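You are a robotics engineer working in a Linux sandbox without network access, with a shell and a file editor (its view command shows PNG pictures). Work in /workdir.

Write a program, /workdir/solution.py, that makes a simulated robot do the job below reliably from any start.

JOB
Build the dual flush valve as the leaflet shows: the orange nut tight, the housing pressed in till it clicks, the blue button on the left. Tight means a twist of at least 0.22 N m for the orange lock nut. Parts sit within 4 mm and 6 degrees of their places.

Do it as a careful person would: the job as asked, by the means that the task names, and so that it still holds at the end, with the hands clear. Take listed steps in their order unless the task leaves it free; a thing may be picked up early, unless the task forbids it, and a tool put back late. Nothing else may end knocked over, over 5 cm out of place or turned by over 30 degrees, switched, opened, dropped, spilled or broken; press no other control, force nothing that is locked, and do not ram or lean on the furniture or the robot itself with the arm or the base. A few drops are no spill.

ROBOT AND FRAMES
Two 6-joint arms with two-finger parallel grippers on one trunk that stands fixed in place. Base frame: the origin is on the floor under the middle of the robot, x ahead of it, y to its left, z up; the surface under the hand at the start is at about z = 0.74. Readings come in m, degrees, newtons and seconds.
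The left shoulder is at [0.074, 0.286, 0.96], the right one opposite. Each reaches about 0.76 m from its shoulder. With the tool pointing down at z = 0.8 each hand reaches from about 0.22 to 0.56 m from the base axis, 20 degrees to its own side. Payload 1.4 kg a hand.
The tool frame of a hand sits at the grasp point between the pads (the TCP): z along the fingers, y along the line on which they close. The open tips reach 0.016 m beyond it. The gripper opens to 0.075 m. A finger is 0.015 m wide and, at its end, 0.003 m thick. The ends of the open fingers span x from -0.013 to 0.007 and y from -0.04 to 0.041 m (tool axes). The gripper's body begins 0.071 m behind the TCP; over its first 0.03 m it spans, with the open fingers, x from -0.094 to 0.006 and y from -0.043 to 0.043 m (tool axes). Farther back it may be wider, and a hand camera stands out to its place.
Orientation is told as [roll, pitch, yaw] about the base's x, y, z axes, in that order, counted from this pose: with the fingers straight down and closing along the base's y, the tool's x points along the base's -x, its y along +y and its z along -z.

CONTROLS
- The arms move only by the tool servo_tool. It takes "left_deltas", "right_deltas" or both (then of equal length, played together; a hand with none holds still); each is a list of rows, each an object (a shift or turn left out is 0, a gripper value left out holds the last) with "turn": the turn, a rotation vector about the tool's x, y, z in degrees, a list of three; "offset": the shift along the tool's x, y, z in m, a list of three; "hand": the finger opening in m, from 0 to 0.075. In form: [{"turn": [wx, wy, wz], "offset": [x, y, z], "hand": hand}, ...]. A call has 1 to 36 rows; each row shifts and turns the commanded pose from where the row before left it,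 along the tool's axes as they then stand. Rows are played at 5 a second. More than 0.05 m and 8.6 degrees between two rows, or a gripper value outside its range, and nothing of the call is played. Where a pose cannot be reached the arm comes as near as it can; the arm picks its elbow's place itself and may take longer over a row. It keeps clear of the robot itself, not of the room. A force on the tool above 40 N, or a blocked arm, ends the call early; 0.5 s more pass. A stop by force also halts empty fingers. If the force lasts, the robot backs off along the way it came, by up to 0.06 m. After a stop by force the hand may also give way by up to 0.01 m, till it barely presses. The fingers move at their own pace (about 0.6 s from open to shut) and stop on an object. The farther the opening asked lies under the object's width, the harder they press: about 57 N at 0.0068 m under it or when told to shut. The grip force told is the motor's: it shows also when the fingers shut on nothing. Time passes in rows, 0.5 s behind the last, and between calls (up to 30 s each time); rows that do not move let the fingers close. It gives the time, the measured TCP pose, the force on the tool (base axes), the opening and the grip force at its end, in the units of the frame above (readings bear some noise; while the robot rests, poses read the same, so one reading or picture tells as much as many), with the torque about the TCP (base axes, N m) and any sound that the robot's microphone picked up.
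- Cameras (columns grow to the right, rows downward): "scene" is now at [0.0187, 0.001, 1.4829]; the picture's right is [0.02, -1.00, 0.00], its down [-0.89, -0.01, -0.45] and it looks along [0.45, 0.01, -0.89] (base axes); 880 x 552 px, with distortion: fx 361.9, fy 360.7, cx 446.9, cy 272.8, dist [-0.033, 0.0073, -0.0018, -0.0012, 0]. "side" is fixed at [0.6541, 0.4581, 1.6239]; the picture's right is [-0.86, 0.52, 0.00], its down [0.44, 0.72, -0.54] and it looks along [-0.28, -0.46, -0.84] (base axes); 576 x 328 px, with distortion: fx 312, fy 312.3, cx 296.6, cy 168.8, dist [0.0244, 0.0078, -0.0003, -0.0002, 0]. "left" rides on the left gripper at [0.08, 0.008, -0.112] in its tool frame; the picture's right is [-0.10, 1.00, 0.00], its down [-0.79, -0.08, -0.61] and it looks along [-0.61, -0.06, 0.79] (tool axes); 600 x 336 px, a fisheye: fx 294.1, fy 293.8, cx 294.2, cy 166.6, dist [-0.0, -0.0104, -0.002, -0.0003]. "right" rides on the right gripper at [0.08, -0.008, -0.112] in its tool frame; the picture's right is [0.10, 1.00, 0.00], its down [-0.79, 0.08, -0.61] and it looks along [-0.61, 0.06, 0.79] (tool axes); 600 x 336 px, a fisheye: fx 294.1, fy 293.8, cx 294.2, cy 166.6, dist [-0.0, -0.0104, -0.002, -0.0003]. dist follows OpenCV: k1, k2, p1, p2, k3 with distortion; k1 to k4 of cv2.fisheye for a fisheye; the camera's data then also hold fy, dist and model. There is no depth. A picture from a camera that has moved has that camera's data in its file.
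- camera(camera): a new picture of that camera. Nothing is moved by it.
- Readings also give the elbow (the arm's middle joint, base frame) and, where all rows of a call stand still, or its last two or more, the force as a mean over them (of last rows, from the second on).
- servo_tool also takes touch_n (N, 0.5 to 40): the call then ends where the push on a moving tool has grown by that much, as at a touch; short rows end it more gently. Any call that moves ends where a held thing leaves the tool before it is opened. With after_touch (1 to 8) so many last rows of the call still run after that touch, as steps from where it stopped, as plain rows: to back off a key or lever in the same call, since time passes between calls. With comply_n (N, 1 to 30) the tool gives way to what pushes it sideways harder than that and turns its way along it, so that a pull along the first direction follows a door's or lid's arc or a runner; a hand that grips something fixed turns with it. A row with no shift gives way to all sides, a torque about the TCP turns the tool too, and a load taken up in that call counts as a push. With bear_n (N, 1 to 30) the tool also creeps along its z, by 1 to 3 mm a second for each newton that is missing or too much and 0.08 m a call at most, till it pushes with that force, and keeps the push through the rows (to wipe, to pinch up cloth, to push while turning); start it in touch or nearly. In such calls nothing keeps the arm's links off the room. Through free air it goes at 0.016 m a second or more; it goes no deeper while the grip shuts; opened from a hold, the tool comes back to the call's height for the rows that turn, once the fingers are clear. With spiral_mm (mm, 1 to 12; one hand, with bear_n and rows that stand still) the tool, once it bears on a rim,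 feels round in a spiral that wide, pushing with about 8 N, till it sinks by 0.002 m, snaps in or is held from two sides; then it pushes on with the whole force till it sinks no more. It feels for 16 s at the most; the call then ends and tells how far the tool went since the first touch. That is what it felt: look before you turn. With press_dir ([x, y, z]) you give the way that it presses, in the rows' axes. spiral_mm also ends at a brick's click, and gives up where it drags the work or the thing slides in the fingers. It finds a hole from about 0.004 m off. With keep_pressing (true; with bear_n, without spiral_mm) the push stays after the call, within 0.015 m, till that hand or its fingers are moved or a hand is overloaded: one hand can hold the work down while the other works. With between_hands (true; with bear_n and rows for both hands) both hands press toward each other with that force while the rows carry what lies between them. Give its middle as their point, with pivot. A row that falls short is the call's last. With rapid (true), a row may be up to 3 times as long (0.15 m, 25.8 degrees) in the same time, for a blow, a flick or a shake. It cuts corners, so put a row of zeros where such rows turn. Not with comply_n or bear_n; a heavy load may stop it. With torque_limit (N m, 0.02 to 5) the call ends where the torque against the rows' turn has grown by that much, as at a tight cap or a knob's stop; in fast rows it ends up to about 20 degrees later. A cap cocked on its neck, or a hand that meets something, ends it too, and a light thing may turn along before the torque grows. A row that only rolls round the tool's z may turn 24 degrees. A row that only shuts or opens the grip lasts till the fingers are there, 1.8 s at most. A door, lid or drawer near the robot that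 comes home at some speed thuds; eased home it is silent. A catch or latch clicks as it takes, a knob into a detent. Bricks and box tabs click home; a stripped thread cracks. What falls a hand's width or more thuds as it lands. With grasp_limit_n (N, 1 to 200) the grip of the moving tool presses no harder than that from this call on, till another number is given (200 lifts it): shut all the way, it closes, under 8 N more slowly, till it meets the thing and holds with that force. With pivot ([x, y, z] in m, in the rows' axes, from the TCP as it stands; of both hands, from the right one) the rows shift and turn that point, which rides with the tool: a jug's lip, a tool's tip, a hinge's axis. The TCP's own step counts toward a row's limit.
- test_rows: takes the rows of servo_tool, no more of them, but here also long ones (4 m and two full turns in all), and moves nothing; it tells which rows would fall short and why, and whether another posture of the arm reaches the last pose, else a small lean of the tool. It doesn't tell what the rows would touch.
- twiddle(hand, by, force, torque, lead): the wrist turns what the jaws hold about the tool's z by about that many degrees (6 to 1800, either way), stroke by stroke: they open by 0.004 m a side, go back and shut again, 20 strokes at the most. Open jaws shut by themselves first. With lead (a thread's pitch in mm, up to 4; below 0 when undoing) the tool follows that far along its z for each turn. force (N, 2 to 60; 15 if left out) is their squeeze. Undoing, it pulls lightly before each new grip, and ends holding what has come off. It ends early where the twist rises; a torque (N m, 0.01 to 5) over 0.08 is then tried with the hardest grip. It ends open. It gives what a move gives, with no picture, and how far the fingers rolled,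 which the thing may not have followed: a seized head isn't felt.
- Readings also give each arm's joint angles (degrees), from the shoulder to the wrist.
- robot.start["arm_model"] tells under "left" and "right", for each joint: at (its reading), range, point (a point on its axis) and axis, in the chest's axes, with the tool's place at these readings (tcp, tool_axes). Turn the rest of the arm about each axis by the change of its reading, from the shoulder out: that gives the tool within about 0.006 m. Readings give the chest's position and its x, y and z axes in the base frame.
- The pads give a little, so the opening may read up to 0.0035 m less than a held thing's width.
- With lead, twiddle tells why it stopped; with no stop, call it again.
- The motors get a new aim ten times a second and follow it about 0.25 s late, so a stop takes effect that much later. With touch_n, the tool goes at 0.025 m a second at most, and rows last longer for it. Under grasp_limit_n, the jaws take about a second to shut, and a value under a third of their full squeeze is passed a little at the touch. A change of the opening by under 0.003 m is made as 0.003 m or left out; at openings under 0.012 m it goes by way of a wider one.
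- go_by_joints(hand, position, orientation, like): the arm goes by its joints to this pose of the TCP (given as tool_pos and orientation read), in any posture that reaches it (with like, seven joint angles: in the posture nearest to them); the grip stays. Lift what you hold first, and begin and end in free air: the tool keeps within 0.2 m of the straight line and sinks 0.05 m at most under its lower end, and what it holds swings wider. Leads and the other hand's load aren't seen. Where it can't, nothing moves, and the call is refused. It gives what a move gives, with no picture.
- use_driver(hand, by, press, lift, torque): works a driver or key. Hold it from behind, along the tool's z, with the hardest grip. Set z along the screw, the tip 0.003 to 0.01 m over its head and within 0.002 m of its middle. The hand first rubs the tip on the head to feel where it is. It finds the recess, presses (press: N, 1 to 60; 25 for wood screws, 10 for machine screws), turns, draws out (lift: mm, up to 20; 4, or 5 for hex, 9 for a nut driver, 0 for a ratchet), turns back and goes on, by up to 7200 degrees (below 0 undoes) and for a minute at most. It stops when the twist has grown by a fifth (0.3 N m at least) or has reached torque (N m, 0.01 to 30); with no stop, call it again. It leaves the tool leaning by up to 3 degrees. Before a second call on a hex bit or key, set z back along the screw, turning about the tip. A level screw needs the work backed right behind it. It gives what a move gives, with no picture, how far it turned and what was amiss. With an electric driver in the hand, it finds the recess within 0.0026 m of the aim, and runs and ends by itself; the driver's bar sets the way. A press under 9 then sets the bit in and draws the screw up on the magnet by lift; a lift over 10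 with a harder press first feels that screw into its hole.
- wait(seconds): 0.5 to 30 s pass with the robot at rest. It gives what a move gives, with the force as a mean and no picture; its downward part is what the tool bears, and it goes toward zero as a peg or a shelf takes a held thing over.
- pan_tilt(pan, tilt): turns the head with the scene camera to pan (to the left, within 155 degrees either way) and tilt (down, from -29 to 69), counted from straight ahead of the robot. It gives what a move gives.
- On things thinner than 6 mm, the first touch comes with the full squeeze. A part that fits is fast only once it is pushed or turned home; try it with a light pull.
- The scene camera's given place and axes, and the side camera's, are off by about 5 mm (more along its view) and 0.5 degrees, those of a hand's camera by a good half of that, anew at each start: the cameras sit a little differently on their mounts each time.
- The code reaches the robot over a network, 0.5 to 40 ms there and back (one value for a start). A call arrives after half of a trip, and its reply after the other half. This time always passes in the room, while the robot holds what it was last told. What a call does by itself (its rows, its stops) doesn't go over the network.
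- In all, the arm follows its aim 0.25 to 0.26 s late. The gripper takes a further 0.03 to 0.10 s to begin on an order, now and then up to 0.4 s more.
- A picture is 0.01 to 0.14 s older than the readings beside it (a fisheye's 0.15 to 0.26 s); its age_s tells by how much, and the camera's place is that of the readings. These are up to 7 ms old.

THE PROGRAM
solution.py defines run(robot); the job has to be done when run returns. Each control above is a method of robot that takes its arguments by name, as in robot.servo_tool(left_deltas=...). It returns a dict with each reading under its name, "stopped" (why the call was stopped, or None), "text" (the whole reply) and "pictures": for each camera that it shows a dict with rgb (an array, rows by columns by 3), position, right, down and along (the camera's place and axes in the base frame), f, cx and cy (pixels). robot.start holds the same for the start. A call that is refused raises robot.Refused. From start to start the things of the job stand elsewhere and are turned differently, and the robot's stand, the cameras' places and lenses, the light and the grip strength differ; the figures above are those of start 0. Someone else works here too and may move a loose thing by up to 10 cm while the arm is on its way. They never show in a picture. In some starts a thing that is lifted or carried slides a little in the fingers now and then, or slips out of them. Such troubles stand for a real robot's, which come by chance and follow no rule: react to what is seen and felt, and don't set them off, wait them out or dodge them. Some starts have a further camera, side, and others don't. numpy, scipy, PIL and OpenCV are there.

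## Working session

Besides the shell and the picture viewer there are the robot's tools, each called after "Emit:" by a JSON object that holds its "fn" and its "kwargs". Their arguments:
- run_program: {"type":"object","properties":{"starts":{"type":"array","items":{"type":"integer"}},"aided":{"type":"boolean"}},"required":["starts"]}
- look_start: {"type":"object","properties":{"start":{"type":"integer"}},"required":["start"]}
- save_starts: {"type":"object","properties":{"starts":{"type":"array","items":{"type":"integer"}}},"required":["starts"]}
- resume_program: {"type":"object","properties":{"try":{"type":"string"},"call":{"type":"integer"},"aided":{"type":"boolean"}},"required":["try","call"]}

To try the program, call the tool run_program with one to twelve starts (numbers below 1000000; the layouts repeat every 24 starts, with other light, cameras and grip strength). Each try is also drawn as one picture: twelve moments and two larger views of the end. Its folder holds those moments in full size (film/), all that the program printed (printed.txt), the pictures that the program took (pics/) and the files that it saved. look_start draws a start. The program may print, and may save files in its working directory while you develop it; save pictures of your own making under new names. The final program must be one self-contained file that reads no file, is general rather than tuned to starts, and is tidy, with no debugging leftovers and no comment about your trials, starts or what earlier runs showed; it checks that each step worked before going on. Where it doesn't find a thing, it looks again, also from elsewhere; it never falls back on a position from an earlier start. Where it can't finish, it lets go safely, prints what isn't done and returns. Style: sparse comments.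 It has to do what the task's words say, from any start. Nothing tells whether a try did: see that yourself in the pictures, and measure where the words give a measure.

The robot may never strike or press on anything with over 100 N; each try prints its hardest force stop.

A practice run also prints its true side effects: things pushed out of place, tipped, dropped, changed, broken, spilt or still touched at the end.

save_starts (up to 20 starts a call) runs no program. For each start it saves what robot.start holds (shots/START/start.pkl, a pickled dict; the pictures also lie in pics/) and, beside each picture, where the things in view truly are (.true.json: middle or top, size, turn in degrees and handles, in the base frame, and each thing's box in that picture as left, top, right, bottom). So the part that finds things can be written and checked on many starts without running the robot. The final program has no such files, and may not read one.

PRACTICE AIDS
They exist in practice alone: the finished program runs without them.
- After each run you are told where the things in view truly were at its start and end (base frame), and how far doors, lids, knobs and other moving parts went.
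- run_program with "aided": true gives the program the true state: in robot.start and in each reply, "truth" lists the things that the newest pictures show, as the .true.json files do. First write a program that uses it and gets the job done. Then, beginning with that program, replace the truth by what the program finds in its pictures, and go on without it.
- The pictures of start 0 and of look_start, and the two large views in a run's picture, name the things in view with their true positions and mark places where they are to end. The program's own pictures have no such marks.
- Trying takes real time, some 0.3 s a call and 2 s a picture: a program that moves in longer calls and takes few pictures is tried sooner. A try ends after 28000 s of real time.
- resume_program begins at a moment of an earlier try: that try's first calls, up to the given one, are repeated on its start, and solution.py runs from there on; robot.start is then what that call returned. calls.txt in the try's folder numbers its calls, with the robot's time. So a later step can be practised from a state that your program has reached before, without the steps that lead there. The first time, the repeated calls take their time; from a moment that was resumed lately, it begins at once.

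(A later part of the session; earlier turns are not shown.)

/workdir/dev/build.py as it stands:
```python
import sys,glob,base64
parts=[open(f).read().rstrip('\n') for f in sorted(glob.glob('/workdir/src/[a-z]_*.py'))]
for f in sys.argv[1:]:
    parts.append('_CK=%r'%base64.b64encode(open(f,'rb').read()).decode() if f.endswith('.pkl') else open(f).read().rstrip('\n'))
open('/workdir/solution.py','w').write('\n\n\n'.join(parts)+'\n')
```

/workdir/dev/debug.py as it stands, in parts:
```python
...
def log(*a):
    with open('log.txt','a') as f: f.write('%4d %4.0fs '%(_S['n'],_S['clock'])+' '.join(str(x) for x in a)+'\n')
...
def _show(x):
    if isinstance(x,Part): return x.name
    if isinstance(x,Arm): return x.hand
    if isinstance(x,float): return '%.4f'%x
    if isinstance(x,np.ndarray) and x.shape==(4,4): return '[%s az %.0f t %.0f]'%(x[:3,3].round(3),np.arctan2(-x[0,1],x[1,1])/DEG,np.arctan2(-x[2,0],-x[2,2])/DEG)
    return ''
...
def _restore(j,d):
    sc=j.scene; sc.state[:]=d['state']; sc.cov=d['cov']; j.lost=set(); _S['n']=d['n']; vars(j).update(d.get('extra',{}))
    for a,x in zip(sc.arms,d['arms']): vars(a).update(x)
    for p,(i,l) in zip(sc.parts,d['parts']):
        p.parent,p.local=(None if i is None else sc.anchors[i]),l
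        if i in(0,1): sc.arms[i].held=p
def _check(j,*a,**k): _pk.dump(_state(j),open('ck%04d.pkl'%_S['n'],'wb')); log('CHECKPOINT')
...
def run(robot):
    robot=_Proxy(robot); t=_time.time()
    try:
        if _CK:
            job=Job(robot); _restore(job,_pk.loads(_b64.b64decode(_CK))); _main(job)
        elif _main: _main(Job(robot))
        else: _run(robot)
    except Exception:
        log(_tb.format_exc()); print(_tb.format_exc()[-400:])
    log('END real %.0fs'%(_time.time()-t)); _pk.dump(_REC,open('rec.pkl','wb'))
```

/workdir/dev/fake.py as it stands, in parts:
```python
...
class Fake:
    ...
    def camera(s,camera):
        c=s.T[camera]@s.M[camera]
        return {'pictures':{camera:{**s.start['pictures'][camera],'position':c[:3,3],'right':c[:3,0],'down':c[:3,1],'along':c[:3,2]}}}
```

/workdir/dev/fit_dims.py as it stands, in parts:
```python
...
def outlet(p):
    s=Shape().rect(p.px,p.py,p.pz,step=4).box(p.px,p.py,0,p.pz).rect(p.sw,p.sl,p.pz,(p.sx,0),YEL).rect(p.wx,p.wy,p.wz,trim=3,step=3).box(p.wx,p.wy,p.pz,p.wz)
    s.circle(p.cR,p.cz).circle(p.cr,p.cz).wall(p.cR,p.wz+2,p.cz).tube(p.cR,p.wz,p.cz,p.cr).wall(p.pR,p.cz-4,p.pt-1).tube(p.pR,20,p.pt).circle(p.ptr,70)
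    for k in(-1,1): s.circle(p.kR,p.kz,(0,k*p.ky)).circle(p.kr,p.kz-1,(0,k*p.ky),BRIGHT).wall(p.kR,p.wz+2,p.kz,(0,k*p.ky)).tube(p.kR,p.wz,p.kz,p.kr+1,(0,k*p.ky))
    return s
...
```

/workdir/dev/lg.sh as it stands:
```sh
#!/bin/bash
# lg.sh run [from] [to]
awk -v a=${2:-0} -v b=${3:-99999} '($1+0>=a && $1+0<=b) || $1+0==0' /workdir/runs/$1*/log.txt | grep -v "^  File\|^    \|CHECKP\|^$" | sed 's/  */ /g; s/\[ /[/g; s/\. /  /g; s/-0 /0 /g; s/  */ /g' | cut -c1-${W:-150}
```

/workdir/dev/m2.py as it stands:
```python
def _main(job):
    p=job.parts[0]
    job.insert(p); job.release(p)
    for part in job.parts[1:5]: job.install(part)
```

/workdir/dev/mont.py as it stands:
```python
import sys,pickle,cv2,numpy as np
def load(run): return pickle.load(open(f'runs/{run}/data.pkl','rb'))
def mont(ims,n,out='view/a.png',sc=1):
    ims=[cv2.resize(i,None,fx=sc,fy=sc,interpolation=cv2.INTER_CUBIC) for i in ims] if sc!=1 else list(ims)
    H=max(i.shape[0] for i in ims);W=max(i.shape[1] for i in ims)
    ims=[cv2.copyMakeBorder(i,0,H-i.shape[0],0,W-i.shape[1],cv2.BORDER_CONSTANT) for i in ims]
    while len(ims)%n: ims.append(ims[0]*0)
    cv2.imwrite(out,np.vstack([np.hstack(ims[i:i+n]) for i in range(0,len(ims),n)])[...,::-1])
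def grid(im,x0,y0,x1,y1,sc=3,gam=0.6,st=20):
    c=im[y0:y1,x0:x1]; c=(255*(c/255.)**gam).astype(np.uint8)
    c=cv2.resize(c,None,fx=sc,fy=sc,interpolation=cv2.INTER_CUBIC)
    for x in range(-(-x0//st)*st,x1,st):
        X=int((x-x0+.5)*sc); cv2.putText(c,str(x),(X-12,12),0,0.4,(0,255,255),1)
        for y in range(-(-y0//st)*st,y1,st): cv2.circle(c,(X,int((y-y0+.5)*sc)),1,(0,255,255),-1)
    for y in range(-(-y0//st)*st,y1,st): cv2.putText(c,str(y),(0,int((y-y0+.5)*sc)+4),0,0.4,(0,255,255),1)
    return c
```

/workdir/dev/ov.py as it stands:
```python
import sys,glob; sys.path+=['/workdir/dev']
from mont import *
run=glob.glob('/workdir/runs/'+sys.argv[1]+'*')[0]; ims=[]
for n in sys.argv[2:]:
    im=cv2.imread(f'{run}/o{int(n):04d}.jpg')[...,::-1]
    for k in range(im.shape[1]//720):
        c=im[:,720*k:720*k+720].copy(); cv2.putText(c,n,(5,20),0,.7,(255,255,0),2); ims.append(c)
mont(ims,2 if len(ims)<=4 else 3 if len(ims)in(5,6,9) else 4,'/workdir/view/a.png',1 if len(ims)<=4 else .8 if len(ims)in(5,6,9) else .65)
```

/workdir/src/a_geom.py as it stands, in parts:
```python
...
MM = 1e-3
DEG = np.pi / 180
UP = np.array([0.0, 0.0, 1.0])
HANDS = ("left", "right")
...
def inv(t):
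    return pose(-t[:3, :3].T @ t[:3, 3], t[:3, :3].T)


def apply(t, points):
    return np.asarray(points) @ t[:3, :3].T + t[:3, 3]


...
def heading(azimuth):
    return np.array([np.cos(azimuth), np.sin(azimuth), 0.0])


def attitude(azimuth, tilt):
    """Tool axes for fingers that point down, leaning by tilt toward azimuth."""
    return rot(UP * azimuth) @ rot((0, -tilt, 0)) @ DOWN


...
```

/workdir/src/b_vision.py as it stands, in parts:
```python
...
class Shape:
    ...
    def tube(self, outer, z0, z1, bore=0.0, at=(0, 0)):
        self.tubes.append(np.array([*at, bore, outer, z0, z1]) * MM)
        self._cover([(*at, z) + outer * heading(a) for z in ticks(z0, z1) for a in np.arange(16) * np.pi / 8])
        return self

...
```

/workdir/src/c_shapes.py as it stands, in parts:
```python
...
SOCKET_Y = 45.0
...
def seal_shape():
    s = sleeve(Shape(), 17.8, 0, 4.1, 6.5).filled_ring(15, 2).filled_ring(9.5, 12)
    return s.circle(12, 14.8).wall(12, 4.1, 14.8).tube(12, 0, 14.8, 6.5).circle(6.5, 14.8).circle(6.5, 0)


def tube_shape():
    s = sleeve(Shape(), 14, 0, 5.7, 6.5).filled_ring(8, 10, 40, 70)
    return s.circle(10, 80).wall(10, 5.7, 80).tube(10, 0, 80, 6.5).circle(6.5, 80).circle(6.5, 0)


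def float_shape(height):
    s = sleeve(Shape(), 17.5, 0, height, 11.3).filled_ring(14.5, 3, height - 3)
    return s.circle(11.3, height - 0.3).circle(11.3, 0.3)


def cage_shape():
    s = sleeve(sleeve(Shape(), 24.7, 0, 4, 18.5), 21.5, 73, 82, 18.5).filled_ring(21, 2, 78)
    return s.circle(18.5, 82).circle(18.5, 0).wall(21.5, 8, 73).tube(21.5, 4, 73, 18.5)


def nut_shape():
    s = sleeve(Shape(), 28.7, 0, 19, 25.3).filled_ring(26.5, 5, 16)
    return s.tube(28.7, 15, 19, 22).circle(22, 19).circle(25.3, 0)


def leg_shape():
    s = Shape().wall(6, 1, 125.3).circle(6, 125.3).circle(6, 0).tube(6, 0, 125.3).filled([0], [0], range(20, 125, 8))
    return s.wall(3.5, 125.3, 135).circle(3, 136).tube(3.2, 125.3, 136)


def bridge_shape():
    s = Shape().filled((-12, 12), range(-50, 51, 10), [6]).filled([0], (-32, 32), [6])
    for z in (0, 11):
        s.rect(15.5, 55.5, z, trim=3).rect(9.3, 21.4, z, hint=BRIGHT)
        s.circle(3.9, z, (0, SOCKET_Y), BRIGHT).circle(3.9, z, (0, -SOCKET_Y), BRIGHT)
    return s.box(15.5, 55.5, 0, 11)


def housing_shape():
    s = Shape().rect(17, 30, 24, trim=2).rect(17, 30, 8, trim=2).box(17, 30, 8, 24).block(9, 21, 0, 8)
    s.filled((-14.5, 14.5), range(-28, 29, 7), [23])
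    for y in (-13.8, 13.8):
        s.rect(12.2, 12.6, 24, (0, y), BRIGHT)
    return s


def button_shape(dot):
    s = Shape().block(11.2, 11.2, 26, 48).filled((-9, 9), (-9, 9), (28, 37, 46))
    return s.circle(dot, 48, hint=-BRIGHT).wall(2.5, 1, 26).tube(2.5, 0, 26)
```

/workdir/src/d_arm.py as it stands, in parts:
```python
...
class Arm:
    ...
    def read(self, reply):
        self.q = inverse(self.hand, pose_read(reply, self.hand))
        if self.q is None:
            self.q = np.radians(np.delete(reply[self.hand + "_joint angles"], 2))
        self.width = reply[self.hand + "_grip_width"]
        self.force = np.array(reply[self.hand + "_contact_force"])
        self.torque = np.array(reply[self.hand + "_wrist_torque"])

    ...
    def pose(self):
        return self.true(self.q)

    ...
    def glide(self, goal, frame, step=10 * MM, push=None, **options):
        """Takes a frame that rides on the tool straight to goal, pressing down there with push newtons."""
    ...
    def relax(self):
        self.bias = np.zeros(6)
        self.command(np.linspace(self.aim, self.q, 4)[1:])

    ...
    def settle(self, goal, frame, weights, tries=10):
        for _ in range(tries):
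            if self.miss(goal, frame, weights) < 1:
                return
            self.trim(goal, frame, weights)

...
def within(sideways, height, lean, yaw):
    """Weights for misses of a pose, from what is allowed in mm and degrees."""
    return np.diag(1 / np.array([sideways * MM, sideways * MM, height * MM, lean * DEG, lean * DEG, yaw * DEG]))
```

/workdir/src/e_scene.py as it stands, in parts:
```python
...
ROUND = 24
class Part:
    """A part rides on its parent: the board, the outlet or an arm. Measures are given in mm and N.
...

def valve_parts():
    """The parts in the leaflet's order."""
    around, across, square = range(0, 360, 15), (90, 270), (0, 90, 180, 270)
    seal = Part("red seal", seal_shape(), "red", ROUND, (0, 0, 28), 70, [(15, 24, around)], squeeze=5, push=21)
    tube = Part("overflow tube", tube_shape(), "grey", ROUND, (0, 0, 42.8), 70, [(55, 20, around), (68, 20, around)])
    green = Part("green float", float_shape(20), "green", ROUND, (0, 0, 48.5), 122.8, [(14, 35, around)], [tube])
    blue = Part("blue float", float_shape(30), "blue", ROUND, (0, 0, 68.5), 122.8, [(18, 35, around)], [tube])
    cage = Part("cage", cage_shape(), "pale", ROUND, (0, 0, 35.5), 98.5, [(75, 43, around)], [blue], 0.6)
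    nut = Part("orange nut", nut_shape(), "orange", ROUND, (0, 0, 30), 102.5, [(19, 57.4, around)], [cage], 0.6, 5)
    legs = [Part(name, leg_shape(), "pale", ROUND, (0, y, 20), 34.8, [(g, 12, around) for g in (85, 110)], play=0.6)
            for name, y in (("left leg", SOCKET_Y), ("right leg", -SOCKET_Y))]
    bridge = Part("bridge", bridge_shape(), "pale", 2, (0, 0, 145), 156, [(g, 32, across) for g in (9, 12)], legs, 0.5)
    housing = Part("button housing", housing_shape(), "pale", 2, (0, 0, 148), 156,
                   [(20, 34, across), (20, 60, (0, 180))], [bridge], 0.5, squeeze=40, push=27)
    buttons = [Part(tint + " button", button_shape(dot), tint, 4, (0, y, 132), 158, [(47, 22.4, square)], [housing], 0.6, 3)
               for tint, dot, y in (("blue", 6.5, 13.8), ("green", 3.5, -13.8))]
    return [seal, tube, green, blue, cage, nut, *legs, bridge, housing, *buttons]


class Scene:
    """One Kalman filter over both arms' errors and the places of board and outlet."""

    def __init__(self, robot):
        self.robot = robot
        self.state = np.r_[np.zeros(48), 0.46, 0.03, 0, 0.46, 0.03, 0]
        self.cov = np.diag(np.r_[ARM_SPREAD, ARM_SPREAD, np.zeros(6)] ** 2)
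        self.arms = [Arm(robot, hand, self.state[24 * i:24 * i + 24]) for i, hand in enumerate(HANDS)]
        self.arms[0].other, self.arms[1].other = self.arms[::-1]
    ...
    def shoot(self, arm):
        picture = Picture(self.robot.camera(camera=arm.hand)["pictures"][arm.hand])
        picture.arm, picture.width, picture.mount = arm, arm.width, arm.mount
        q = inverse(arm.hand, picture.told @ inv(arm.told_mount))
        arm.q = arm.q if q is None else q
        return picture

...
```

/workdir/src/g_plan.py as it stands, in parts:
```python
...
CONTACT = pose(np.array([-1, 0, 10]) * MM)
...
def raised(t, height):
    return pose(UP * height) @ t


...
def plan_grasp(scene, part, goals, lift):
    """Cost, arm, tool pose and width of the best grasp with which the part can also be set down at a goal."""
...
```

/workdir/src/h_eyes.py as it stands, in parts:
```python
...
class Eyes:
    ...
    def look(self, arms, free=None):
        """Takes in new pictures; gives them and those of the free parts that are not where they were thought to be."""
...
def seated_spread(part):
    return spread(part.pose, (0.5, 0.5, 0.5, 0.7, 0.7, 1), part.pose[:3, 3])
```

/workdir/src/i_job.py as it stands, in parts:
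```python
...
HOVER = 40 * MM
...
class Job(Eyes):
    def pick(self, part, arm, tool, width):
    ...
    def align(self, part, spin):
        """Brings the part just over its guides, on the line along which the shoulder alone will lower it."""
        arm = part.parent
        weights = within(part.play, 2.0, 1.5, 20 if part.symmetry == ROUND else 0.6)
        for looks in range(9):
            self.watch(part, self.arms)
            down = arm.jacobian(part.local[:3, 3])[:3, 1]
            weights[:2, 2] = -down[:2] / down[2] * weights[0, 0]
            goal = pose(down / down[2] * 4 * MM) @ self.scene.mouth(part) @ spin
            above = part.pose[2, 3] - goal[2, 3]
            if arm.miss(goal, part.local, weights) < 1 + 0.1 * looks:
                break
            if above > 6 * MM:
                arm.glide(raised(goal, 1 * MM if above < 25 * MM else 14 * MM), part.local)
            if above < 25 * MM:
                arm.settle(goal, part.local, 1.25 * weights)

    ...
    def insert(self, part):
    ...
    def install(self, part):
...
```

Emit:
{"fn": "resume_program", "kwargs": {"try": "011_start9", "call": 53, "aided": true}}

```text
start 9: the program ran to its end; ended at 145 s after 0 calls; force stops 0; side effects: valve seal is still touched; picture: runs/012_start9/film.png
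truly, at the start (base frame, m): red valve seal middle [0.316, -0.092, 0.756], turned -19.0 degrees; overflow tube middle [0.261, -0.18, 0.789], turned -58.0 degrees; green valve float middle [0.267, 0.128, 0.759], turned -102.0 degrees; blue valve float middle [0.294, 0.067, 0.764], turned -100.0 degrees; float cage middle [0.381, 0.256, 0.79], turned -118.0 degrees; bridge leg middle [0.475, -0.31, 0.817], turned -90.0 degrees; bridge leg middle [0.475, -0.37, 0.817], turned -90.0 degrees; valve bridge middle [0.418, -0.265, 0.754], turned 81.0 degrees; blue push button middle [0.528, -0.131, 0.773], turned 94.0 degrees; green push button middle [0.528, -0.201, 0.773], turned 147.0 degrees; orange lock nut middle [0.479, 0.236, 0.758], turned 139.0 degrees; button housing middle [0.395, -0.383, 0.761], turned -13.0 degrees; flush valve outlet middle [0.41, -0.07, 0.784], turned -90.0 degrees; black work board middle [0.39, -0.07, 0.757], turned -90.0 degrees; valve leaflet middle [0.666, 0.021, 0.873], turned -87.0 degrees
truly, at the end (base frame, m): red valve seal middle [0.316, -0.09, 0.859], turned -21.0 degrees; overflow tube middle [0.261, -0.18, 0.789], turned -58.0 degrees; green valve float middle [0.267, 0.128, 0.759], turned -102.0 degrees; blue valve float middle [0.294, 0.067, 0.764], turned -100.0 degrees; float cage middle [0.381, 0.256, 0.79], turned -118.0 degrees; bridge leg middle [0.475, -0.31, 0.817], turned -90.0 degrees; bridge leg middle [0.475, -0.37, 0.817], turned -90.0 degrees; valve bridge middle [0.418, -0.265, 0.754], turned 81.0 degrees; blue push button middle [0.528, -0.131, 0.773], turned 94.0 degrees; green push button middle [0.528, -0.201, 0.773], turned 147.0 degrees; orange lock nut middle [0.479, 0.236, 0.758], turned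 139.0 degrees; button housing middle [0.395, -0.383, 0.761], turned -13.0 degrees; flush valve outlet middle [0.41, -0.07, 0.784], turned -90.0 degrees; black work board middle [0.39, -0.07, 0.757], turned -90.0 degrees; valve leaflet middle [0.666, 0.021, 0.873], turned -87.0 degrees
t, hand, self.state[24 * i:24 * i + 24]) for i, hand in enumerate(HANDS)]
                 ~~~^^^^^^^^^^^^^^^^^^^^^^^^^^^^^^^^^^^^^^^^^^^^^
  File "solution.py", line 611, in __init__
    self.told_mount = inv(pose_read(robot.start, hand)) @ Picture(robot.start["pictures"][hand]).told
                                                                  ~~~~~~~~~~~~~~~~~~~~~~~^^^^^^
KeyError: 'right'
```

```bash
cd /workdir && python - <<'E'
p='dev/debug.py'; s=open(p).read()
s=s.replace("""            job=Job(robot); _restore(job,_pk.loads(_b64.b64decode(_CK))); _main(job)""","""            robot.start={**robot.start,'pictures':{h:robot.camera(camera=h)['pictures'][h] for h in HANDS}}
            job=Job(robot); _restore(job,_pk.loads(_b64.b64decode(_CK))); _S['n']+=2; _main(job)""")
open(p,'w').write(s)
E
python dev/build.py dev/debug.py dev/m2.py runs/011_start9/ck0053.pkl
```

```text
(no output)
```

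Emit:
{"fn": "resume_program", "kwargs": {"try": "011_start9", "call": 53, "aided": true}}

```text
start 9: the program ran to its end; ended at 548 s after 257 calls; force stops 0; side effects: none; picture: runs/013_start9/film.png
truly, at the start (base frame, m): red valve seal middle [0.316, -0.092, 0.756], turned -19.0 degrees; overflow tube middle [0.261, -0.18, 0.789], turned -58.0 degrees; green valve float middle [0.267, 0.128, 0.759], turned -102.0 degrees; blue valve float middle [0.294, 0.067, 0.764], turned -100.0 degrees; float cage middle [0.381, 0.256, 0.79], turned -118.0 degrees; bridge leg middle [0.475, -0.31, 0.817], turned -90.0 degrees; bridge leg middle [0.475, -0.37, 0.817], turned -90.0 degrees; valve bridge middle [0.418, -0.265, 0.754], turned 81.0 degrees; blue push button middle [0.528, -0.131, 0.773], turned 94.0 degrees; green push button middle [0.528, -0.201, 0.773], turned 147.0 degrees; orange lock nut middle [0.479, 0.236, 0.758], turned 139.0 degrees; button housing middle [0.395, -0.383, 0.761], turned -13.0 degrees; flush valve outlet middle [0.41, -0.07, 0.784], turned -90.0 degrees; black work board middle [0.39, -0.07, 0.757], turned -90.0 degrees; valve leaflet middle [0.666, 0.021, 0.873], turned -87.0 degrees
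truly, at the end (base frame, m): red valve seal middle [0.41, -0.07, 0.787], turned -9.0 degrees; overflow tube middle [0.411, -0.07, 0.835], turned -57.0 degrees; green valve float middle [0.411, -0.071, 0.811], turned -128.0 degrees; blue valve float middle [0.411, -0.071, 0.836], turned -128.0 degrees; float cage middle [0.412, -0.072, 0.826], turned -163.0 degrees; bridge leg middle [0.475, -0.31, 0.817], turned -90.0 degrees; bridge leg middle [0.475, -0.37, 0.817], turned -90.0 degrees; valve bridge middle [0.418, -0.265, 0.754], turned 81.0 degrees; blue push button middle [0.528, -0.131, 0.773], turned 94.0 degrees; green push button middle [0.528, -0.201, 0.773], turned 147.0 degrees; orange lock nut middle [0.479, 0.236, 0.758], turned 139.0 degrees; button housing middle [0.395, -0.383, 0.761], turned -13.0 degrees; flush valve outlet middle [0.41, -0.07, 0.784], turned -90.0 degrees; black work board middle [0.39, -0.07, 0.757], turned -90.0 degrees; valve leaflet middle [0.666, 0.021, 0.873], turned -87.0 degrees
```

```bash
cd /workdir; W=125 dev/lg.sh 013 54 135 | grep -v "fit \|OBSERVE\|PRESENT"
```

```text
 55 0s INSERT red seal
 57 153s ALIGN red seal [[0 0 0.] az 15 t 180]
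 59 153s red seal [-1.8 1.5 113.4 1.2 -0.2 14.8] true mid [-2 1 120.] tilt 2 yaw -6.0 err [0.3 0.4 0.8]
 60 155s glide left miss [-1.6 -0.2 -1.2 0.1 0.4 0 ] [-1.1 -0.8 86.8 0.4 -0.1 15 ] F [0.8 0 2.8] push 
 62 155s red seal [0.8 1 84.9 -0.3 2 15.2] true mid [1 1 91.] tilt 2 yaw -7.0 err [-0.3 0.2 1.3]
 63 158s glide left miss [-2.2 1.1 0.5 0.1 0.2 0 ] [-1.5 0.4 75.5 0.2 -0.1 15 ] F [-7.5 8.9 -0.7] push 
 72 170s settle 9 1.0 [-0.5 0.5 -1.6 0.8 0 -0.9]
 74 170s red seal [0.1 0.6 71.5 1.4 -0.9 14.2] true mid [1 0 78.] tilt 2 yaw -9.0 err [-0.7 0.5 0.9]
 84 184s settle 10 1.2 [-0.4 0.3 -0.4 0.6 1.3 -0.3]
 86 184s red seal [0.2 0 72.3 2.3 -0.8 14.8] true mid [1 0 79.] tilt 2 yaw -8.0 err [-0.5 -0.1 0.7]
 96 198s settle 10 1.7 [-0.2 0.1 0.5 1.5 1.3 -1 ]
 98 198s red seal [1.1 -0.6 73.7 1.8 -1.4 14.1] true mid [1 -1 80.] tilt 3 yaw -9.0 err [0.4 0.3 1.1]
 108 211s settle 10 1.8 [0.6 -0.8 1.2 1 1.9 0.1]
 110 211s red seal [0.4 -1.3 75.6 2 -0.1 15.2] true mid [1 -2 82.] tilt 3 yaw -8.0 err [-0.3 0.7 1 ]
 110 211s aligned [0.4 -1.3 5.6 0.2 2 0.2]
 110 211s PLUNGE red seal
 112 216s plunged [-0.8 -0.4 67.6 2.6 -0.7 15.3] F [-3.7 4.7 4.5]
 112 216s DRIVE red seal [[0 0 0.] az 15 t 180] 0.0200 
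 113 218s glide left miss [-0.3 -1.5 9.9 -0.5 -0.4 -0.3] [-0.3 -1.5 67.5 -0.4 0.5 14.7] F [6 -6.6 2.9] push 0
 114 219s glide left miss [0.2 -0.3 2.1 -0.1 -0.4 -0.3] [0.2 -0.3 65.6 -0.4 0.1 14.7] F [-0.4 0.3 8.5] push 3
 115 221s glide left miss [-0.1 -0.8 5.2 -0.4 -0.4 0 ] [-0.1 -0.8 60.8 -0.4 0.4 15 ] F [-1 2.6 8 ] push 3
 116 223s glide left miss [0.1 -0.8 9.7 -0.5 -0.4 0 ] [0.1 -0.8 60.5 -0.4 0.5 15 ] F [-1 -0.5 8 ] push 3
 117 224s glide left miss [-0.1 -0.3 3.9 -0.2 -0.2 0 ] [-0.1 -0.3 60.4 -0.2 0.2 15 ] F [-6.3 5.8 8.2] push 6
 118 226s glide left miss [-0.4 0.7 -1.9 0.2 0.2 0.1] [-0.4 0.7 54.5 0.2 -0.2 15.1] F [-2.2 3.3 8.2] push 9
 119 227s glide left miss [-0.7 0.7 -6.8 0.1 0.3 0.1] [-0.7 0.7 37.7 0.3 -0.1 15.1] F [-0.2 -0.1 8.9] push 9
 120 229s glide left miss [-1.8 0 0.8 0.2 0.4 0 ] [-1.8 0 28.5 0.4 -0.2 15 ] F [0.3 1.1 11.3] push 9
 121 231s glide left miss [-1.2 0.5 9 0.3 0.4 0.1] [-1.2 0.5 27.5 0.4 -0.3 15.1] F [-3.1 4 15.4] push 9
 122 232s glide left miss [-1.6 0.6 3.6 0.3 0.4 0 ] [-1.6 0.6 27.1 0.4 -0.3 15 ] F [0.4 -1 17 ] push 12
 123 234s glide left miss [-1.7 1.2 3.3 0.4 0.6 0 ] [-1.7 1.2 26.3 0.6 -0.4 15 ] F [-3.5 3.7 19.9] push 15
 124 236s glide left miss [-3.3 3.1 1.6 0.7 0.9 -0.1] [-3.3 3.1 23.9 0.9 -0.7 14.9] F [-0.4 0 22.9] push 18
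 125 237s glide left miss [-2.7 2.8 5.6 0.6 0.8 0 ] [-2.8 2.8 24.1 0.8 -0.6 15 ] F [-2.2 2.7 24 ] push 18
 126 238s glide left miss [-4.2 2.9 2.6 0.8 0.9 -0.1] [-4.2 2.9 22.7 0.9 -0.8 14.9] F [0.2 0.2 27.3] push 21
 127 240s glide left miss [-4.4 3.2 3.7 0.8 0.9 0 ] [-4.4 3.2 22.2 0.9 -0.8 15 ] F [-0.5 0.9 27.2] push 21
 130 242s red seal [0.3 -0.3 31.8 -0.3 0 15.2] true mid [0 0 39.] tilt 3 yaw -9.0 err [0.3 -0.3 0.2]
 130 242s RELEASE red seal
 131 245s fingers left 32.0 -> 31.7 0.0
 132 248s glide left miss [-0.2 2.4 -7.9 0.8 0.5 0 ] F [0.1 1.9 -2.9] push 
 134 248s red seal [0.6 0.2 31.2 -1.3 -1.5 15.2] true mid [0 0 39.] tilt 3 yaw -9.0 err [0.4 0 -0.4]
 134 248s INSTALL overflow tube
 134 248s PICK overflow tube right [[0.26 -0.18 0.81] az 30 t 10] 0.0200
```

```bash
cd /workdir && W=118 dev/lg.sh 013 135 400 | grep -v "fit \|OBSERVE\|PRESENT\|INSERT\|ALIGN\|PLUNGE\|DRIVE\|INSTALL\|fingers" | awk '/true mid/{l=$0; next} /RELEASE|PICK/{print l} {print}' | cut -d' ' -f2,4- | sed 's/glide \(left\|right\) miss/g/' | awk '!/^[0-9]* g /||/push [0-9]/' | sed 's/ g \[[^]]*\]/ g/'
```

```text
144 settle 2 0.9 [-1.1 0 -0.7 -0.2 0.3 1 ]
155 settle 0 1.0 [0.4 -0.5 0.5 0.2 -0.3 0.1]
157 aligned [1.8 0.2 4.4 0.1 -0.1 0.2]
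158 plunged [-1.1 -1.3 62.8 1.2 0.7 0.1] F [-1.1 -1.5 1.8]
159 g [-0.5 0 49.3 0.5 0.1 0 ] F [8.2 4.5 -0.6] push 0
160 g [-0.7 -0.1 45.8 0 -0.1 0 ] F [4.9 1.6 9.1] push 0
161 g [-0.8 -0.3 45.5 0.1 -0.1 0 ] F [3.3 0.4 9 ] push 3
162 g [-0.3 0.2 44.7 -0.1 -0.1 0 ] F [2.4 -0.7 10.7] push 6
163 g [-0.4 0.6 43 -0.1 -0.2 0 ] F [0.8 0.4 13.3] push 9
164 g [0 0.5 38.8 -0.1 -0.1 0 ] F [-0.6 -1 13.9] push 9
165 g [0 0.5 38.7 -0.1 -0.1 0 ] F [-0.6 -1.3 13.9] push 9
168 overflow tube [0.2 0.6 45.8 0 0 0.1] true mid [0 1 86.] tilt 0 yaw -58.0 err [0.2 -0.4 -0.2]
168 RELEASE overflow tube
172 overflow tube [0.2 0.4 45.8 0 0 0.1] true mid [0 1 86.] tilt 0 yaw -58.0 err [0.2 -0.6 -0.2]
172 PICK green float right [[0.27 0.12 0.77] az 60 t 20] 0.0350
180 settle 1 0.6 [0.5 -0.5 -0.6 0.1 0.1 0.9]
192 settle 1 0.5 [0.2 -0.2 0.5 0.1 0.2 -0.8]
194 aligned [0.9 0.1 5.3 0.4 -0.1 -0.7]
195 plunged [-0.1 -0.3 117.6 1 0.3 -31 ] F [0.9 1.4 2.9]
196 g [-0.4 0.9 105.2 0.2 0.1 -29.8] F [0.1 -0.6 2.3] push 0
197 g [0.4 0.8 94.7 0 0 -29.9] F [0.1 0.5 3 ] push 0
198 g [0.7 1.4 84.1 0.1 0.1 -29.9] F [0.1 -0.1 3.2] push 0
199 g [0.2 1 74.1 0.2 0.1 -29.9] F [-0.1 0.5 3.3] push 0
200 g [0.3 1.2 63.4 0.1 0.1 -29.9] F [0 0 3.1] push 0
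201 g [1.3 1.6 61.2 -0.1 0 -29.9] F [-0.3 0.7 9.2] push 0
202 g [1.1 1.2 60.9 -0.1 0 -30 ] F [2 2 9.5] push 3
203 g [0.9 0.6 60 0 0 -30.1] F [-1.1 0.1 11.4] push 6
204 g [0.8 1.3 57.6 -0.2 -0.2 -30 ] F [-0.6 0.5 13.5] push 9
205 g [0.9 1 55.3 -0.5 -0.4 -30 ] F [-2.2 -0.7 17 ] push 9
208 overflow tube [0.7 0.5 46.2 0 0.5 0.1] true mid [1 1 86.] tilt 1 yaw -59.0 err [-0.3 -0.1 0.2]
208 RELEASE green float
212 green float [0.6 0.3 51.4 -1.1 -0.3 -30.2] true mid [0 0 62.] tilt 0 yaw -131.0 err [0.4 0.3 -0.6]
212 PICK blue float right [[0.3 0.06 0.78] az 60 t 10] 0.0350
222 settle 3 0.6 [-0.1 0.6 -0.6 0.1 0.1 0.5]
243 settle 10 1.0 [0.5 0.2 -0.9 0.1 -0.2 -1 ]
245 aligned [1.5 0.2 3.1 0.1 -0.5 -1 ]
246 plunged [0.1 -0.5 117.5 0.5 0.5 -31.3] F [-3.8 -2.1 1 ]
247 g [-0.4 -0.6 112.4 -0.1 -0.2 -29.8] F [7.6 6.2 1.5] push 0
248 g [-0.3 0.3 110.7 -0.1 -0.4 -29.9] F [-2.3 -0.2 5.8] push 0
249 g [-0.2 -0.2 110.4 -0.1 -0.3 -30.1] F [-1.4 0 8.1] push 3
250 g [-0.1 0 110.1 -0.1 -0.2 -30.1] F [-6.7 -5 7.3] push 6
251 g [-4.2 -2.7 87.4 2 1.2 -30.1] F [1.1 0.8 0.9] push 9
252 g [-2.8 -1.6 71.3 1.3 0.7 -30.1] F [6.7 4.9 5.5] push 9
253 g [-2 -1.1 70.1 0.5 0.3 -30 ] F [3.9 4 10.6] push 9
256 overflow tube [0.3 0.1 45.7 -0.5 -0.2 0.1] true mid [0 0 86.] tilt 0 yaw -58.0 err [0 0 -0.3]
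256 RELEASE blue float
260 blue float [-0.8 -0.8 71.5 -0.3 -0.8 -30.1] true mid [-1 -1 87.] tilt 0 yaw -130.0 err [0.1 0 -0.5]
260 PICK cage left [[0.38 0.26 0.83] az 0 t 20] 0.0430
269 settle 2 0.7 [-0.2 -0.1 -0.7 0.2 0 -0.4]
290 settle 10 1.1 [-0.5 0.3 -1.7 1.2 0.7 -1.3]
292 aligned [-0.1 0 2.3 1.2 0.6 -1.3]
294 plunged [-0.2 -1.9 93.7 0.9 -1.4 -46.3] F [-1.2 1.4 0.6]
295 g [-0.4 1.6 79.9 0.5 -0.7 -45.2] F [8.6 -9.4 1.6] push 0
296 g [-1.9 0.2 65 0.5 -0.6 -45.2] F [9.2 -9.2 1 ] push 0
297 g [-1.3 -0.8 53.9 0.3 -0.4 -45.1] F [6.6 -5.8 0.4] push 0
298 g [-1.8 -0.9 42.8 0.3 -0.3 -45.1] F [8.6 -7.8 1.5] push 0
299 g [-0.1 -2 36 -0.1 0 -45 ] F [6.1 -6.7 1.1] push 0
300 g [2.2 -3.8 34.7 -0.5 0.7 -45 ] F [4.8 -4.2 7.2] push 0
301 g [1.2 -3.9 34.5 -0.5 0.6 -45.1] F [1.1 -1.3 5.9] push 3
302 g [0.8 -3.4 33.6 -0.3 0.5 -45.1] F [0.3 0.3 9.4] push 6
303 g [0.5 -2.5 32.9 -0.3 0.3 -44.9] F [-3.7 4 10.4] push 9
306 cage [2 -2.6 35.6 0 0.1 -44.9] true mid [2 -2 77.] tilt 0 yaw -163.0 err [-0.1 -0.5 -0.4]
306 RELEASE cage
310 END real 746s
```

```bash
cd /workdir && python dev/ov.py 013 208 306
```

```text
(no output)
```

View /workdir/view/a.png

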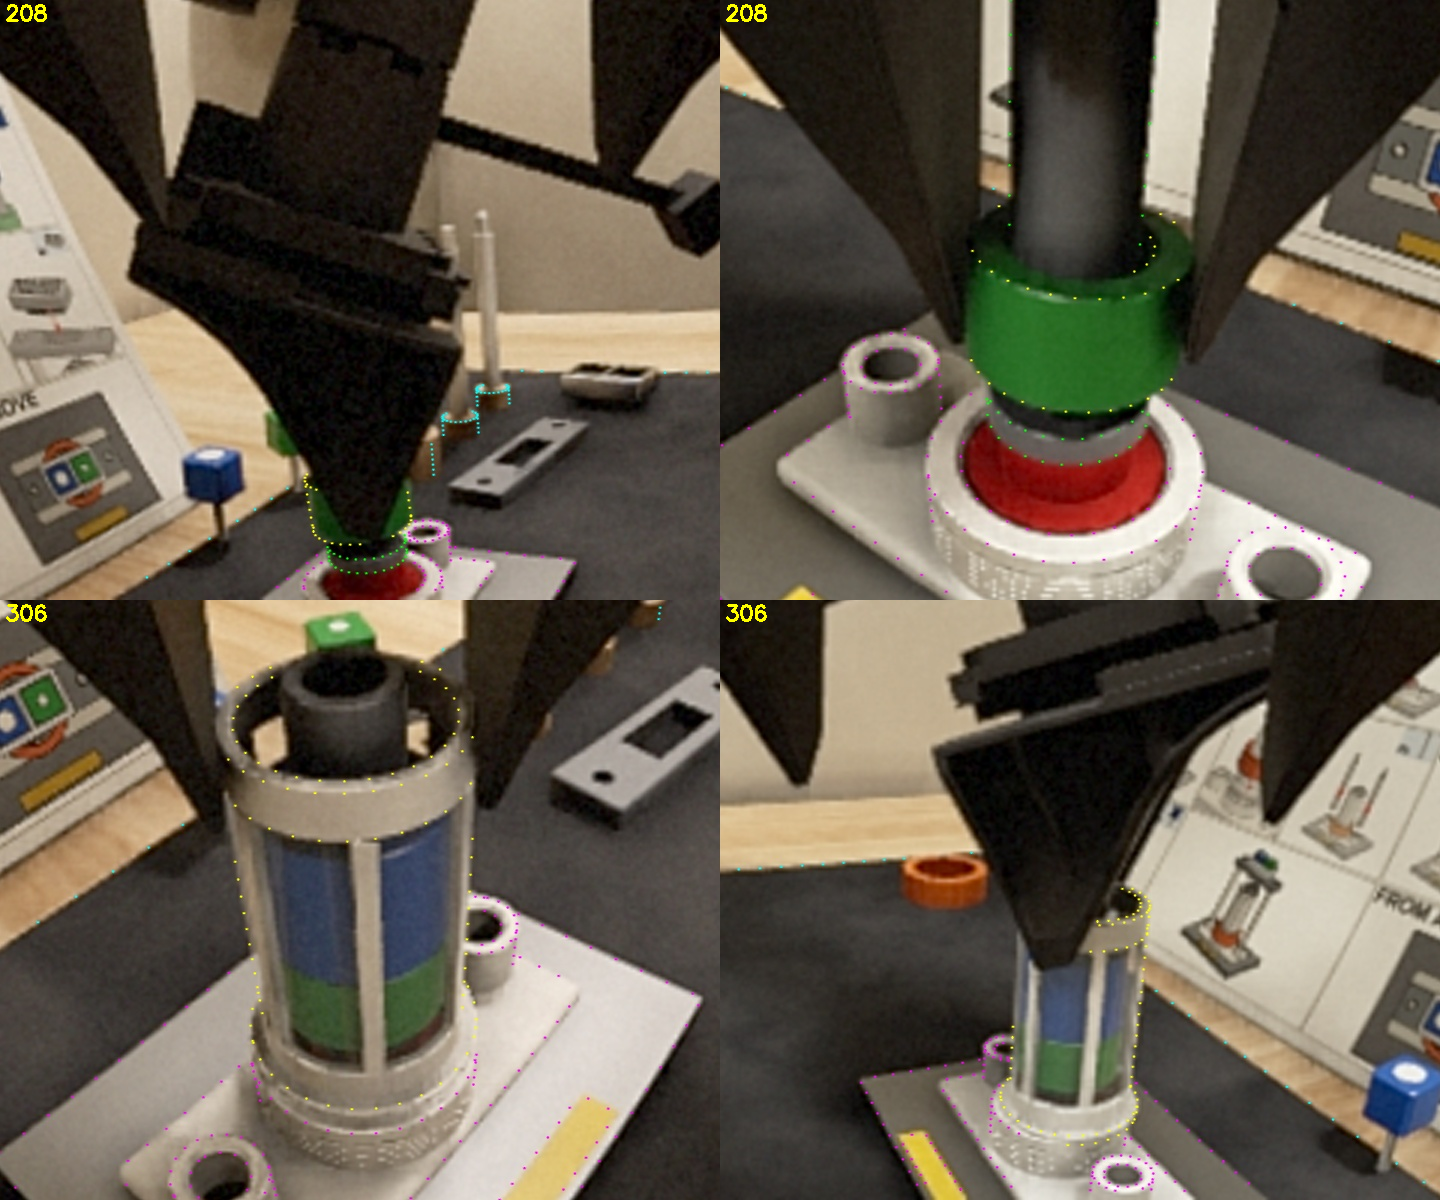

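```bash
cd /workdir && dev/lg.sh 013 208 208; cat > /tmp/a.py <<'E'
exec(open('/workdir/dev/vis.py').read())
class R: pass
r=R(); r.start=pickle.load(open('shots/9/start.pkl','rb'))
sc=Scene(r); d=pickle.load(open('runs/013_start9/ck0208.pkl','rb')); sc.state[:]=d['state']
a=sc.arms[1]; a.q=d['arms'][1]['q']
ring=np.array([10*MM*heading(k*np.pi/4)+UP*.1258 for k in range(8)])
print((apply(inv(a.pose)@sc.outlet.pose,ring)*1000).round(0)); print(d['parts'][2][1][:3,3]*1000); print(np.degrees(d['arms'][0]['lags']),np.degrees(d['arms'][1]['lags']))
E
python /tmp/a.py; ls runs/013_start9/pics | sed -n '40,52p' | tr '\n' ' '; grep -n camera runs/013_start9/calls.txt | awk '$1+0>200 && $1+0<213'
```

```text
 208 380s fit lr B 422/0.64 O 591/0.67 green flo 126/0.50 overflow 176/0.57 z 3.7 zp 2.5
 208 380s green float [1.7 0.6 59.3 3.1 0.5 -30.2] true mid [2 0 70.] tilt 3 yaw -131.0 err [0.2 0.6 -0.8]
 208 380s overflow tube [0.7 0.5 46.2 0 0.5 0.1] true mid [1 1 86.] tilt 1 yaw -59.0 err [-0.3 -0.1 0.2]
 208 380s RELEASE green float
[[-28.  -5. -39.]
 [-29.   3. -39.]
 [-25.   9. -41.]
 [-18.  10. -44.]
 [-12.   5. -46.]
 [-11.  -2. -46.]
 [-16.  -8. -44.]
 [-23. -10. -42.]]
[ 3.    0.4  19.79]
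[[0.27 0.85 0.8  0.88 0.56 0.56]
 [0.27 0.83 0.84 0.71 0.65 0.62]] [[0.28 1.48 0.69 0.78 0.53 0.49]
 [0.26 1.13 0.68 0.47 0.65 0.46]]
167_right.png 169_right.json 169_right.png 171_right.json 171_right.png 177_right.json 177_right.png 181_left.json 181_left.png 182_right.json 182_right.png 184_left.json 184_left.png 207:207 379.7 s camera
208:208 379.7 s camera
211:211 385.9 s camera
212:212 385.9 s camera
```

```bash
cd /workdir && cat > dev/m3.py <<'E'
def _main(job):
    arm=job.arms[1]; sc=job.scene; tube=job.parts[1]
    top=apply(tube.pose,tube.height*UP)
    for w,tilt,dx in ((40,0,0),(57,0,0),(40,20,0),(57,20,0),(57,35,0),(66,35,0),(57,0,25)):
        arm.opening=w*MM
        def at(d): return pose(top-UP*d*MM-heading(30*DEG)*dx*MM,attitude(30*DEG,tilt*DEG))
        arm.glide(at(-15),CONTACT); arm.glide(at(25),CONTACT); job.look(job.arms,{tube:seated_spread(tube)}); top=apply(tube.pose,tube.height*UP)
        arm.settle(at(30),CONTACT,within(1,3,2,5),4)
        stalls=0
        while stalls<2:
            d=(top[2]-(arm.pose@CONTACT)[2,3])/MM
            if d>84: break
            arm.glide(at(d+6),CONTACT,4*MM,2*stalls,rest=2)
            stalls=stalls+1 if (top[2]-(arm.pose@CONTACT)[2,3])/MM<d+1.8 else 0
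        log('PROBE',w,tilt,dx,'depth %.1f'%d,(apply(inv(arm.pose),top)/MM).round(1),arm.force)
        arm.relax(); sc.shoot(job.arms[0]); arm.glide(at(-15),CONTACT)
E
python dev/build.py dev/debug.py dev/m3.py runs/013_start9/ck0212.pkl
```

```text
(no output)
```

Emit:
{"fn": "resume_program", "kwargs": {"try": "013_start9", "call": 212}}

```text
start 9: the program ran to its end; ended at 599 s after 143 calls; force stops 0; side effects: none; picture: runs/014_start9/film.png
truly, at the start (base frame, m): red valve seal middle [0.316, -0.092, 0.756], turned -19.0 degrees; overflow tube middle [0.261, -0.18, 0.789], turned -58.0 degrees; green valve float middle [0.267, 0.128, 0.759], turned -102.0 degrees; blue valve float middle [0.294, 0.067, 0.764], turned -100.0 degrees; float cage middle [0.381, 0.256, 0.79], turned -118.0 degrees; bridge leg middle [0.475, -0.31, 0.817], turned -90.0 degrees; bridge leg middle [0.475, -0.37, 0.817], turned -90.0 degrees; valve bridge middle [0.418, -0.265, 0.754], turned 81.0 degrees; blue push button middle [0.528, -0.131, 0.773], turned 94.0 degrees; green push button middle [0.528, -0.201, 0.773], turned 147.0 degrees; orange lock nut middle [0.479, 0.236, 0.758], turned 139.0 degrees; button housing middle [0.395, -0.383, 0.761], turned -13.0 degrees; flush valve outlet middle [0.41, -0.07, 0.784], turned -90.0 degrees; black work board middle [0.39, -0.07, 0.757], turned -90.0 degrees; valve leaflet middle [0.666, 0.021, 0.873], turned -87.0 degrees
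truly, at the end (base frame, m): red valve seal middle [0.41, -0.07, 0.787], turned -8.0 degrees; overflow tube middle [0.41, -0.07, 0.835], turned -60.0 degrees; green valve float middle [0.41, -0.071, 0.811], turned -132.0 degrees; blue valve float middle [0.294, 0.067, 0.764], turned -100.0 degrees; float cage middle [0.381, 0.256, 0.79], turned -118.0 degrees; bridge leg middle [0.475, -0.31, 0.817], turned -90.0 degrees; bridge leg middle [0.475, -0.37, 0.817], turned -90.0 degrees; valve bridge middle [0.418, -0.265, 0.754], turned 81.0 degrees; blue push button middle [0.528, -0.131, 0.773], turned 94.0 degrees; green push button middle [0.528, -0.201, 0.773], turned 147.0 degrees; orange lock nut middle [0.479, 0.236, 0.758], turned 139.0 degrees; button housing middle [0.395, -0.383, 0.761], turned -13.0 degrees; flush valve outlet middle [0.41, -0.07, 0.784], turned -90.0 degrees; black work board middle [0.39, -0.07, 0.757], turned -90.0 degrees; valve leaflet middle [0.666, 0.021, 0.873], turned -87.0 degrees
```

```bash
cd /workdir && grep PROBE runs/014_start9/log.txt; python - <<'E'
import sys,re,glob,cv2; sys.path+=['dev']
from mont import *
ns=[int(l.split()[0])+2 for l in open('runs/014_start9/log.txt') if 'PROBE' in l]
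fs=sorted(glob.glob('runs/014_start9/pics/*left.png')); print(ns,[f.split('/')[-1] for f in fs])
E
```

```text
 233  414s PROBE 40 0 0 depth 72.9 [ -0.4  -0.1 -63.3] [-1.3 -0.1  7.3]
 253  444s PROBE 57 0 0 depth 73.0 [  0.4   0.2 -63.2] [1.9 2.7 7.6]
 271  471s PROBE 40 20 0 depth 75.1 [-26.7   0.3 -60.7] [ 1.5  1.4 10.4]
 291  501s PROBE 57 20 0 depth 74.1 [-24.5  -0.6 -60.7] [ 1.2 -0.1 10.1]
 310  530s PROBE 57 35 0 depth 82.8 [-46.9   0.6 -59.1] [-2.6 -1.3 10.4]
 332  562s PROBE 66 35 0 depth 81.0 [-44.4  -0.3 -59. ] [-0.1 -0.3  7.4]
 352  594s PROBE 57 0 25 depth 73.3 [-24.7  -0.4 -63.5] [1.1 0.7 8.1]
[235, 255, 273, 293, 312, 334, 354] ['250_left.png', '254_left.png', '273_left.png', '277_left.png', '294_left.png', '299_left.png', '314_left.png', '318_left.png', '335_left.png', '339_left.png', '355_left.png', '359_left.png', '378_left.png', '382_left.png', '399_left.png']
```

```bash
cd /workdir && python - <<'E'
p='src/e_scene.py'; s=open(p).read()
a=s.index('def valve_parts'); b=s.index('class Scene:')
s=s[:a]+'''def valve_parts():
    """The parts in the leaflet's order."""
    around, across, square = range(0, 360, 15), (90, 270), (0, 90, 180, 270)
    seal = Part("red seal", seal_shape(), "red", ROUND, (0, 0, 30.8), 70, [(15, 24, around)], squeeze=5, push=21)
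    tube = Part("overflow tube", tube_shape(), "grey", ROUND, (0, 0, 45.8), 70, [(55, 20, around), (68, 20, around)])
    green = Part("green float", float_shape(20), "green", ROUND, (0, 0, 51.5), 125.8, [(14, 35, around)], [tube])
    blue = Part("blue float", float_shape(30), "blue", ROUND, (0, 0, 71.5), 125.8, [(18, 35, around)], [tube])
    cage = Part("cage", cage_shape(), "pale", ROUND, (0, 0, 35.5), 101.5, [(75, 43, around)], [blue], 0.7)
    nut = Part("orange nut", nut_shape(), "orange", ROUND, (0, 0, 30), 102.5, [(19, 57.4, around)], [cage], 0.6)
    legs = [Part(name, leg_shape(), "pale", ROUND, (0, y, 20), 34.8, [(g, 12, around) for g in (85, 110)], play=0.6)
            for name, y in (("left leg", SOCKET_Y), ("right leg", -SOCKET_Y))]
    bridge = Part("bridge", bridge_shape(), "pale", 2, (0, 0, 145), 156, [(g, 32, across) for g in (9, 12)], legs, 0.5)
    housing = Part("button housing", housing_shape(), "pale", 2, (0, 0, 148), 156,
                   [(20, 34, across), (20, 60, (0, 180))], [bridge], 0.5, squeeze=40, push=27)
    buttons = [Part(tint + " button", button_shape(dot), tint, 4, (0, y, 132), 158, [(47, 22.4, square)], [housing], 0.6, 3)
               for tint, dot, y in (("blue", 6.5, 13.8), ("green", 3.5, -13.8))]
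    return [seal, tube, green, blue, cage, nut, *legs, bridge, housing, *buttons]


'''+s[b:]
s=s.replace("[(55, 20, around), (68, 20, around)])","[(55, 20, around), (68, 20, around)])")
open(p,'w').write(s)
p='src/i_job.py'; s=open(p).read()
s=s.replace("within(part.play, 2.0, 1.5, 20","within(part.play, 2.0, 3.0 if part.height < 35 * MM and part.symmetry == ROUND else 1.8, 20")
s=s.replace("goal = pose(down / down[2] * 4 * MM)","goal = pose(down / down[2] * 5 * MM)")
open(p,'w').write(s)
E
cat > dev/m4.py <<'E'
def _main(job):
    job.install(job.parts[5]) if 0 else None
    part=job.parts[5]; sc=job.scene
    goal=raised(sc.outlet.pose@part.seat,0)
    c,arm,tool,width=plan_grasp(sc,part,[raised(goal,-5*MM)],part.entry-part.seat[2,3]+HOVER); log('plan',c,_show(arm),_show(tool))
    job.pick(part,arm,tool,width); job.insert(part); _check(job)
E
python dev/build.py dev/debug.py dev/m4.py; ls runs/013_start9/ck*; cat > /tmp/a.py <<'E'
exec(open('/workdir/dev/vis.py').read())
rec=pickle.load(open('runs/013_start9/rec.pkl','rb'))
f=[r for r in rec if r[0]=='fit'][-1]; print(f[1]); d=f[3]; print(d['n']); pickle.dump(d,open('runs/013_start9/ck0310.pkl','wb'))
E
python /tmp/a.py; tail -2 runs/013_start9/calls.txt; python dev/build.py dev/debug.py dev/m4.py runs/013_start9/ck0310.pkl
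```

```text
runs/013_start9/ck0055.pkl
runs/013_start9/ck0130.pkl
runs/013_start9/ck0134.pkl
runs/013_start9/ck0147.pkl
runs/013_start9/ck0168.pkl
runs/013_start9/ck0172.pkl
runs/013_start9/ck0183.pkl
runs/013_start9/ck0208.pkl
runs/013_start9/ck0212.pkl
runs/013_start9/ck0225.pkl
runs/013_start9/ck0256.pkl
runs/013_start9/ck0260.pkl
runs/013_start9/ck0272.pkl
runs/013_start9/ck0306.pkl
310
310
309 547.7 s camera
310 547.7 s camera
```

Emit:
{"fn": "resume_program", "kwargs": {"try": "013_start9", "call": 310, "aided": true}}

```text
start 9: the program ran to its end; ended at 632 s after 51 calls; force stops 0; side effects: valve nut is still touched; picture: runs/015_start9/film.png
truly, at the start (base frame, m): red valve seal middle [0.316, -0.092, 0.756], turned -19.0 degrees; overflow tube middle [0.261, -0.18, 0.789], turned -58.0 degrees; green valve float middle [0.267, 0.128, 0.759], turned -102.0 degrees; blue valve float middle [0.294, 0.067, 0.764], turned -100.0 degrees; float cage middle [0.381, 0.256, 0.79], turned -118.0 degrees; bridge leg middle [0.475, -0.31, 0.817], turned -90.0 degrees; bridge leg middle [0.475, -0.37, 0.817], turned -90.0 degrees; valve bridge middle [0.418, -0.265, 0.754], turned 81.0 degrees; blue push button middle [0.528, -0.131, 0.773], turned 94.0 degrees; green push button middle [0.528, -0.201, 0.773], turned 147.0 degrees; orange lock nut middle [0.479, 0.236, 0.758], turned 139.0 degrees; button housing middle [0.395, -0.383, 0.761], turned -13.0 degrees; flush valve outlet middle [0.41, -0.07, 0.784], turned -90.0 degrees; black work board middle [0.39, -0.07, 0.757], turned -90.0 degrees; valve leaflet middle [0.666, 0.021, 0.873], turned -87.0 degrees
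truly, at the end (base frame, m): red valve seal middle [0.41, -0.07, 0.787], turned -8.0 degrees; overflow tube middle [0.411, -0.07, 0.835], turned -52.0 degrees; green valve float middle [0.412, -0.07, 0.811], turned -124.0 degrees; blue valve float middle [0.412, -0.07, 0.836], turned -124.0 degrees; float cage middle [0.413, -0.069, 0.826], turned 177.0 degrees; bridge leg middle [0.475, -0.31, 0.817], turned -90.0 degrees; bridge leg middle [0.475, -0.37, 0.817], turned -90.0 degrees; valve bridge middle [0.418, -0.265, 0.754], turned 81.0 degrees; blue push button middle [0.528, -0.131, 0.773], turned 94.0 degrees; green push button middle [0.528, -0.201, 0.773], turned 147.0 degrees; orange lock nut middle [0.414, -0.069, 0.794], turned 104.0 degrees; button housing middle [0.395, -0.383, 0.761], turned -13.0 degrees; flush valve outlet middle [0.41, -0.07, 0.784], turned -90.0 degrees; black work board middle [0.39, -0.07, 0.757], turned -90.0 degrees; valve leaflet middle [0.666, 0.021, 0.873], turned -87.0 degrees
```

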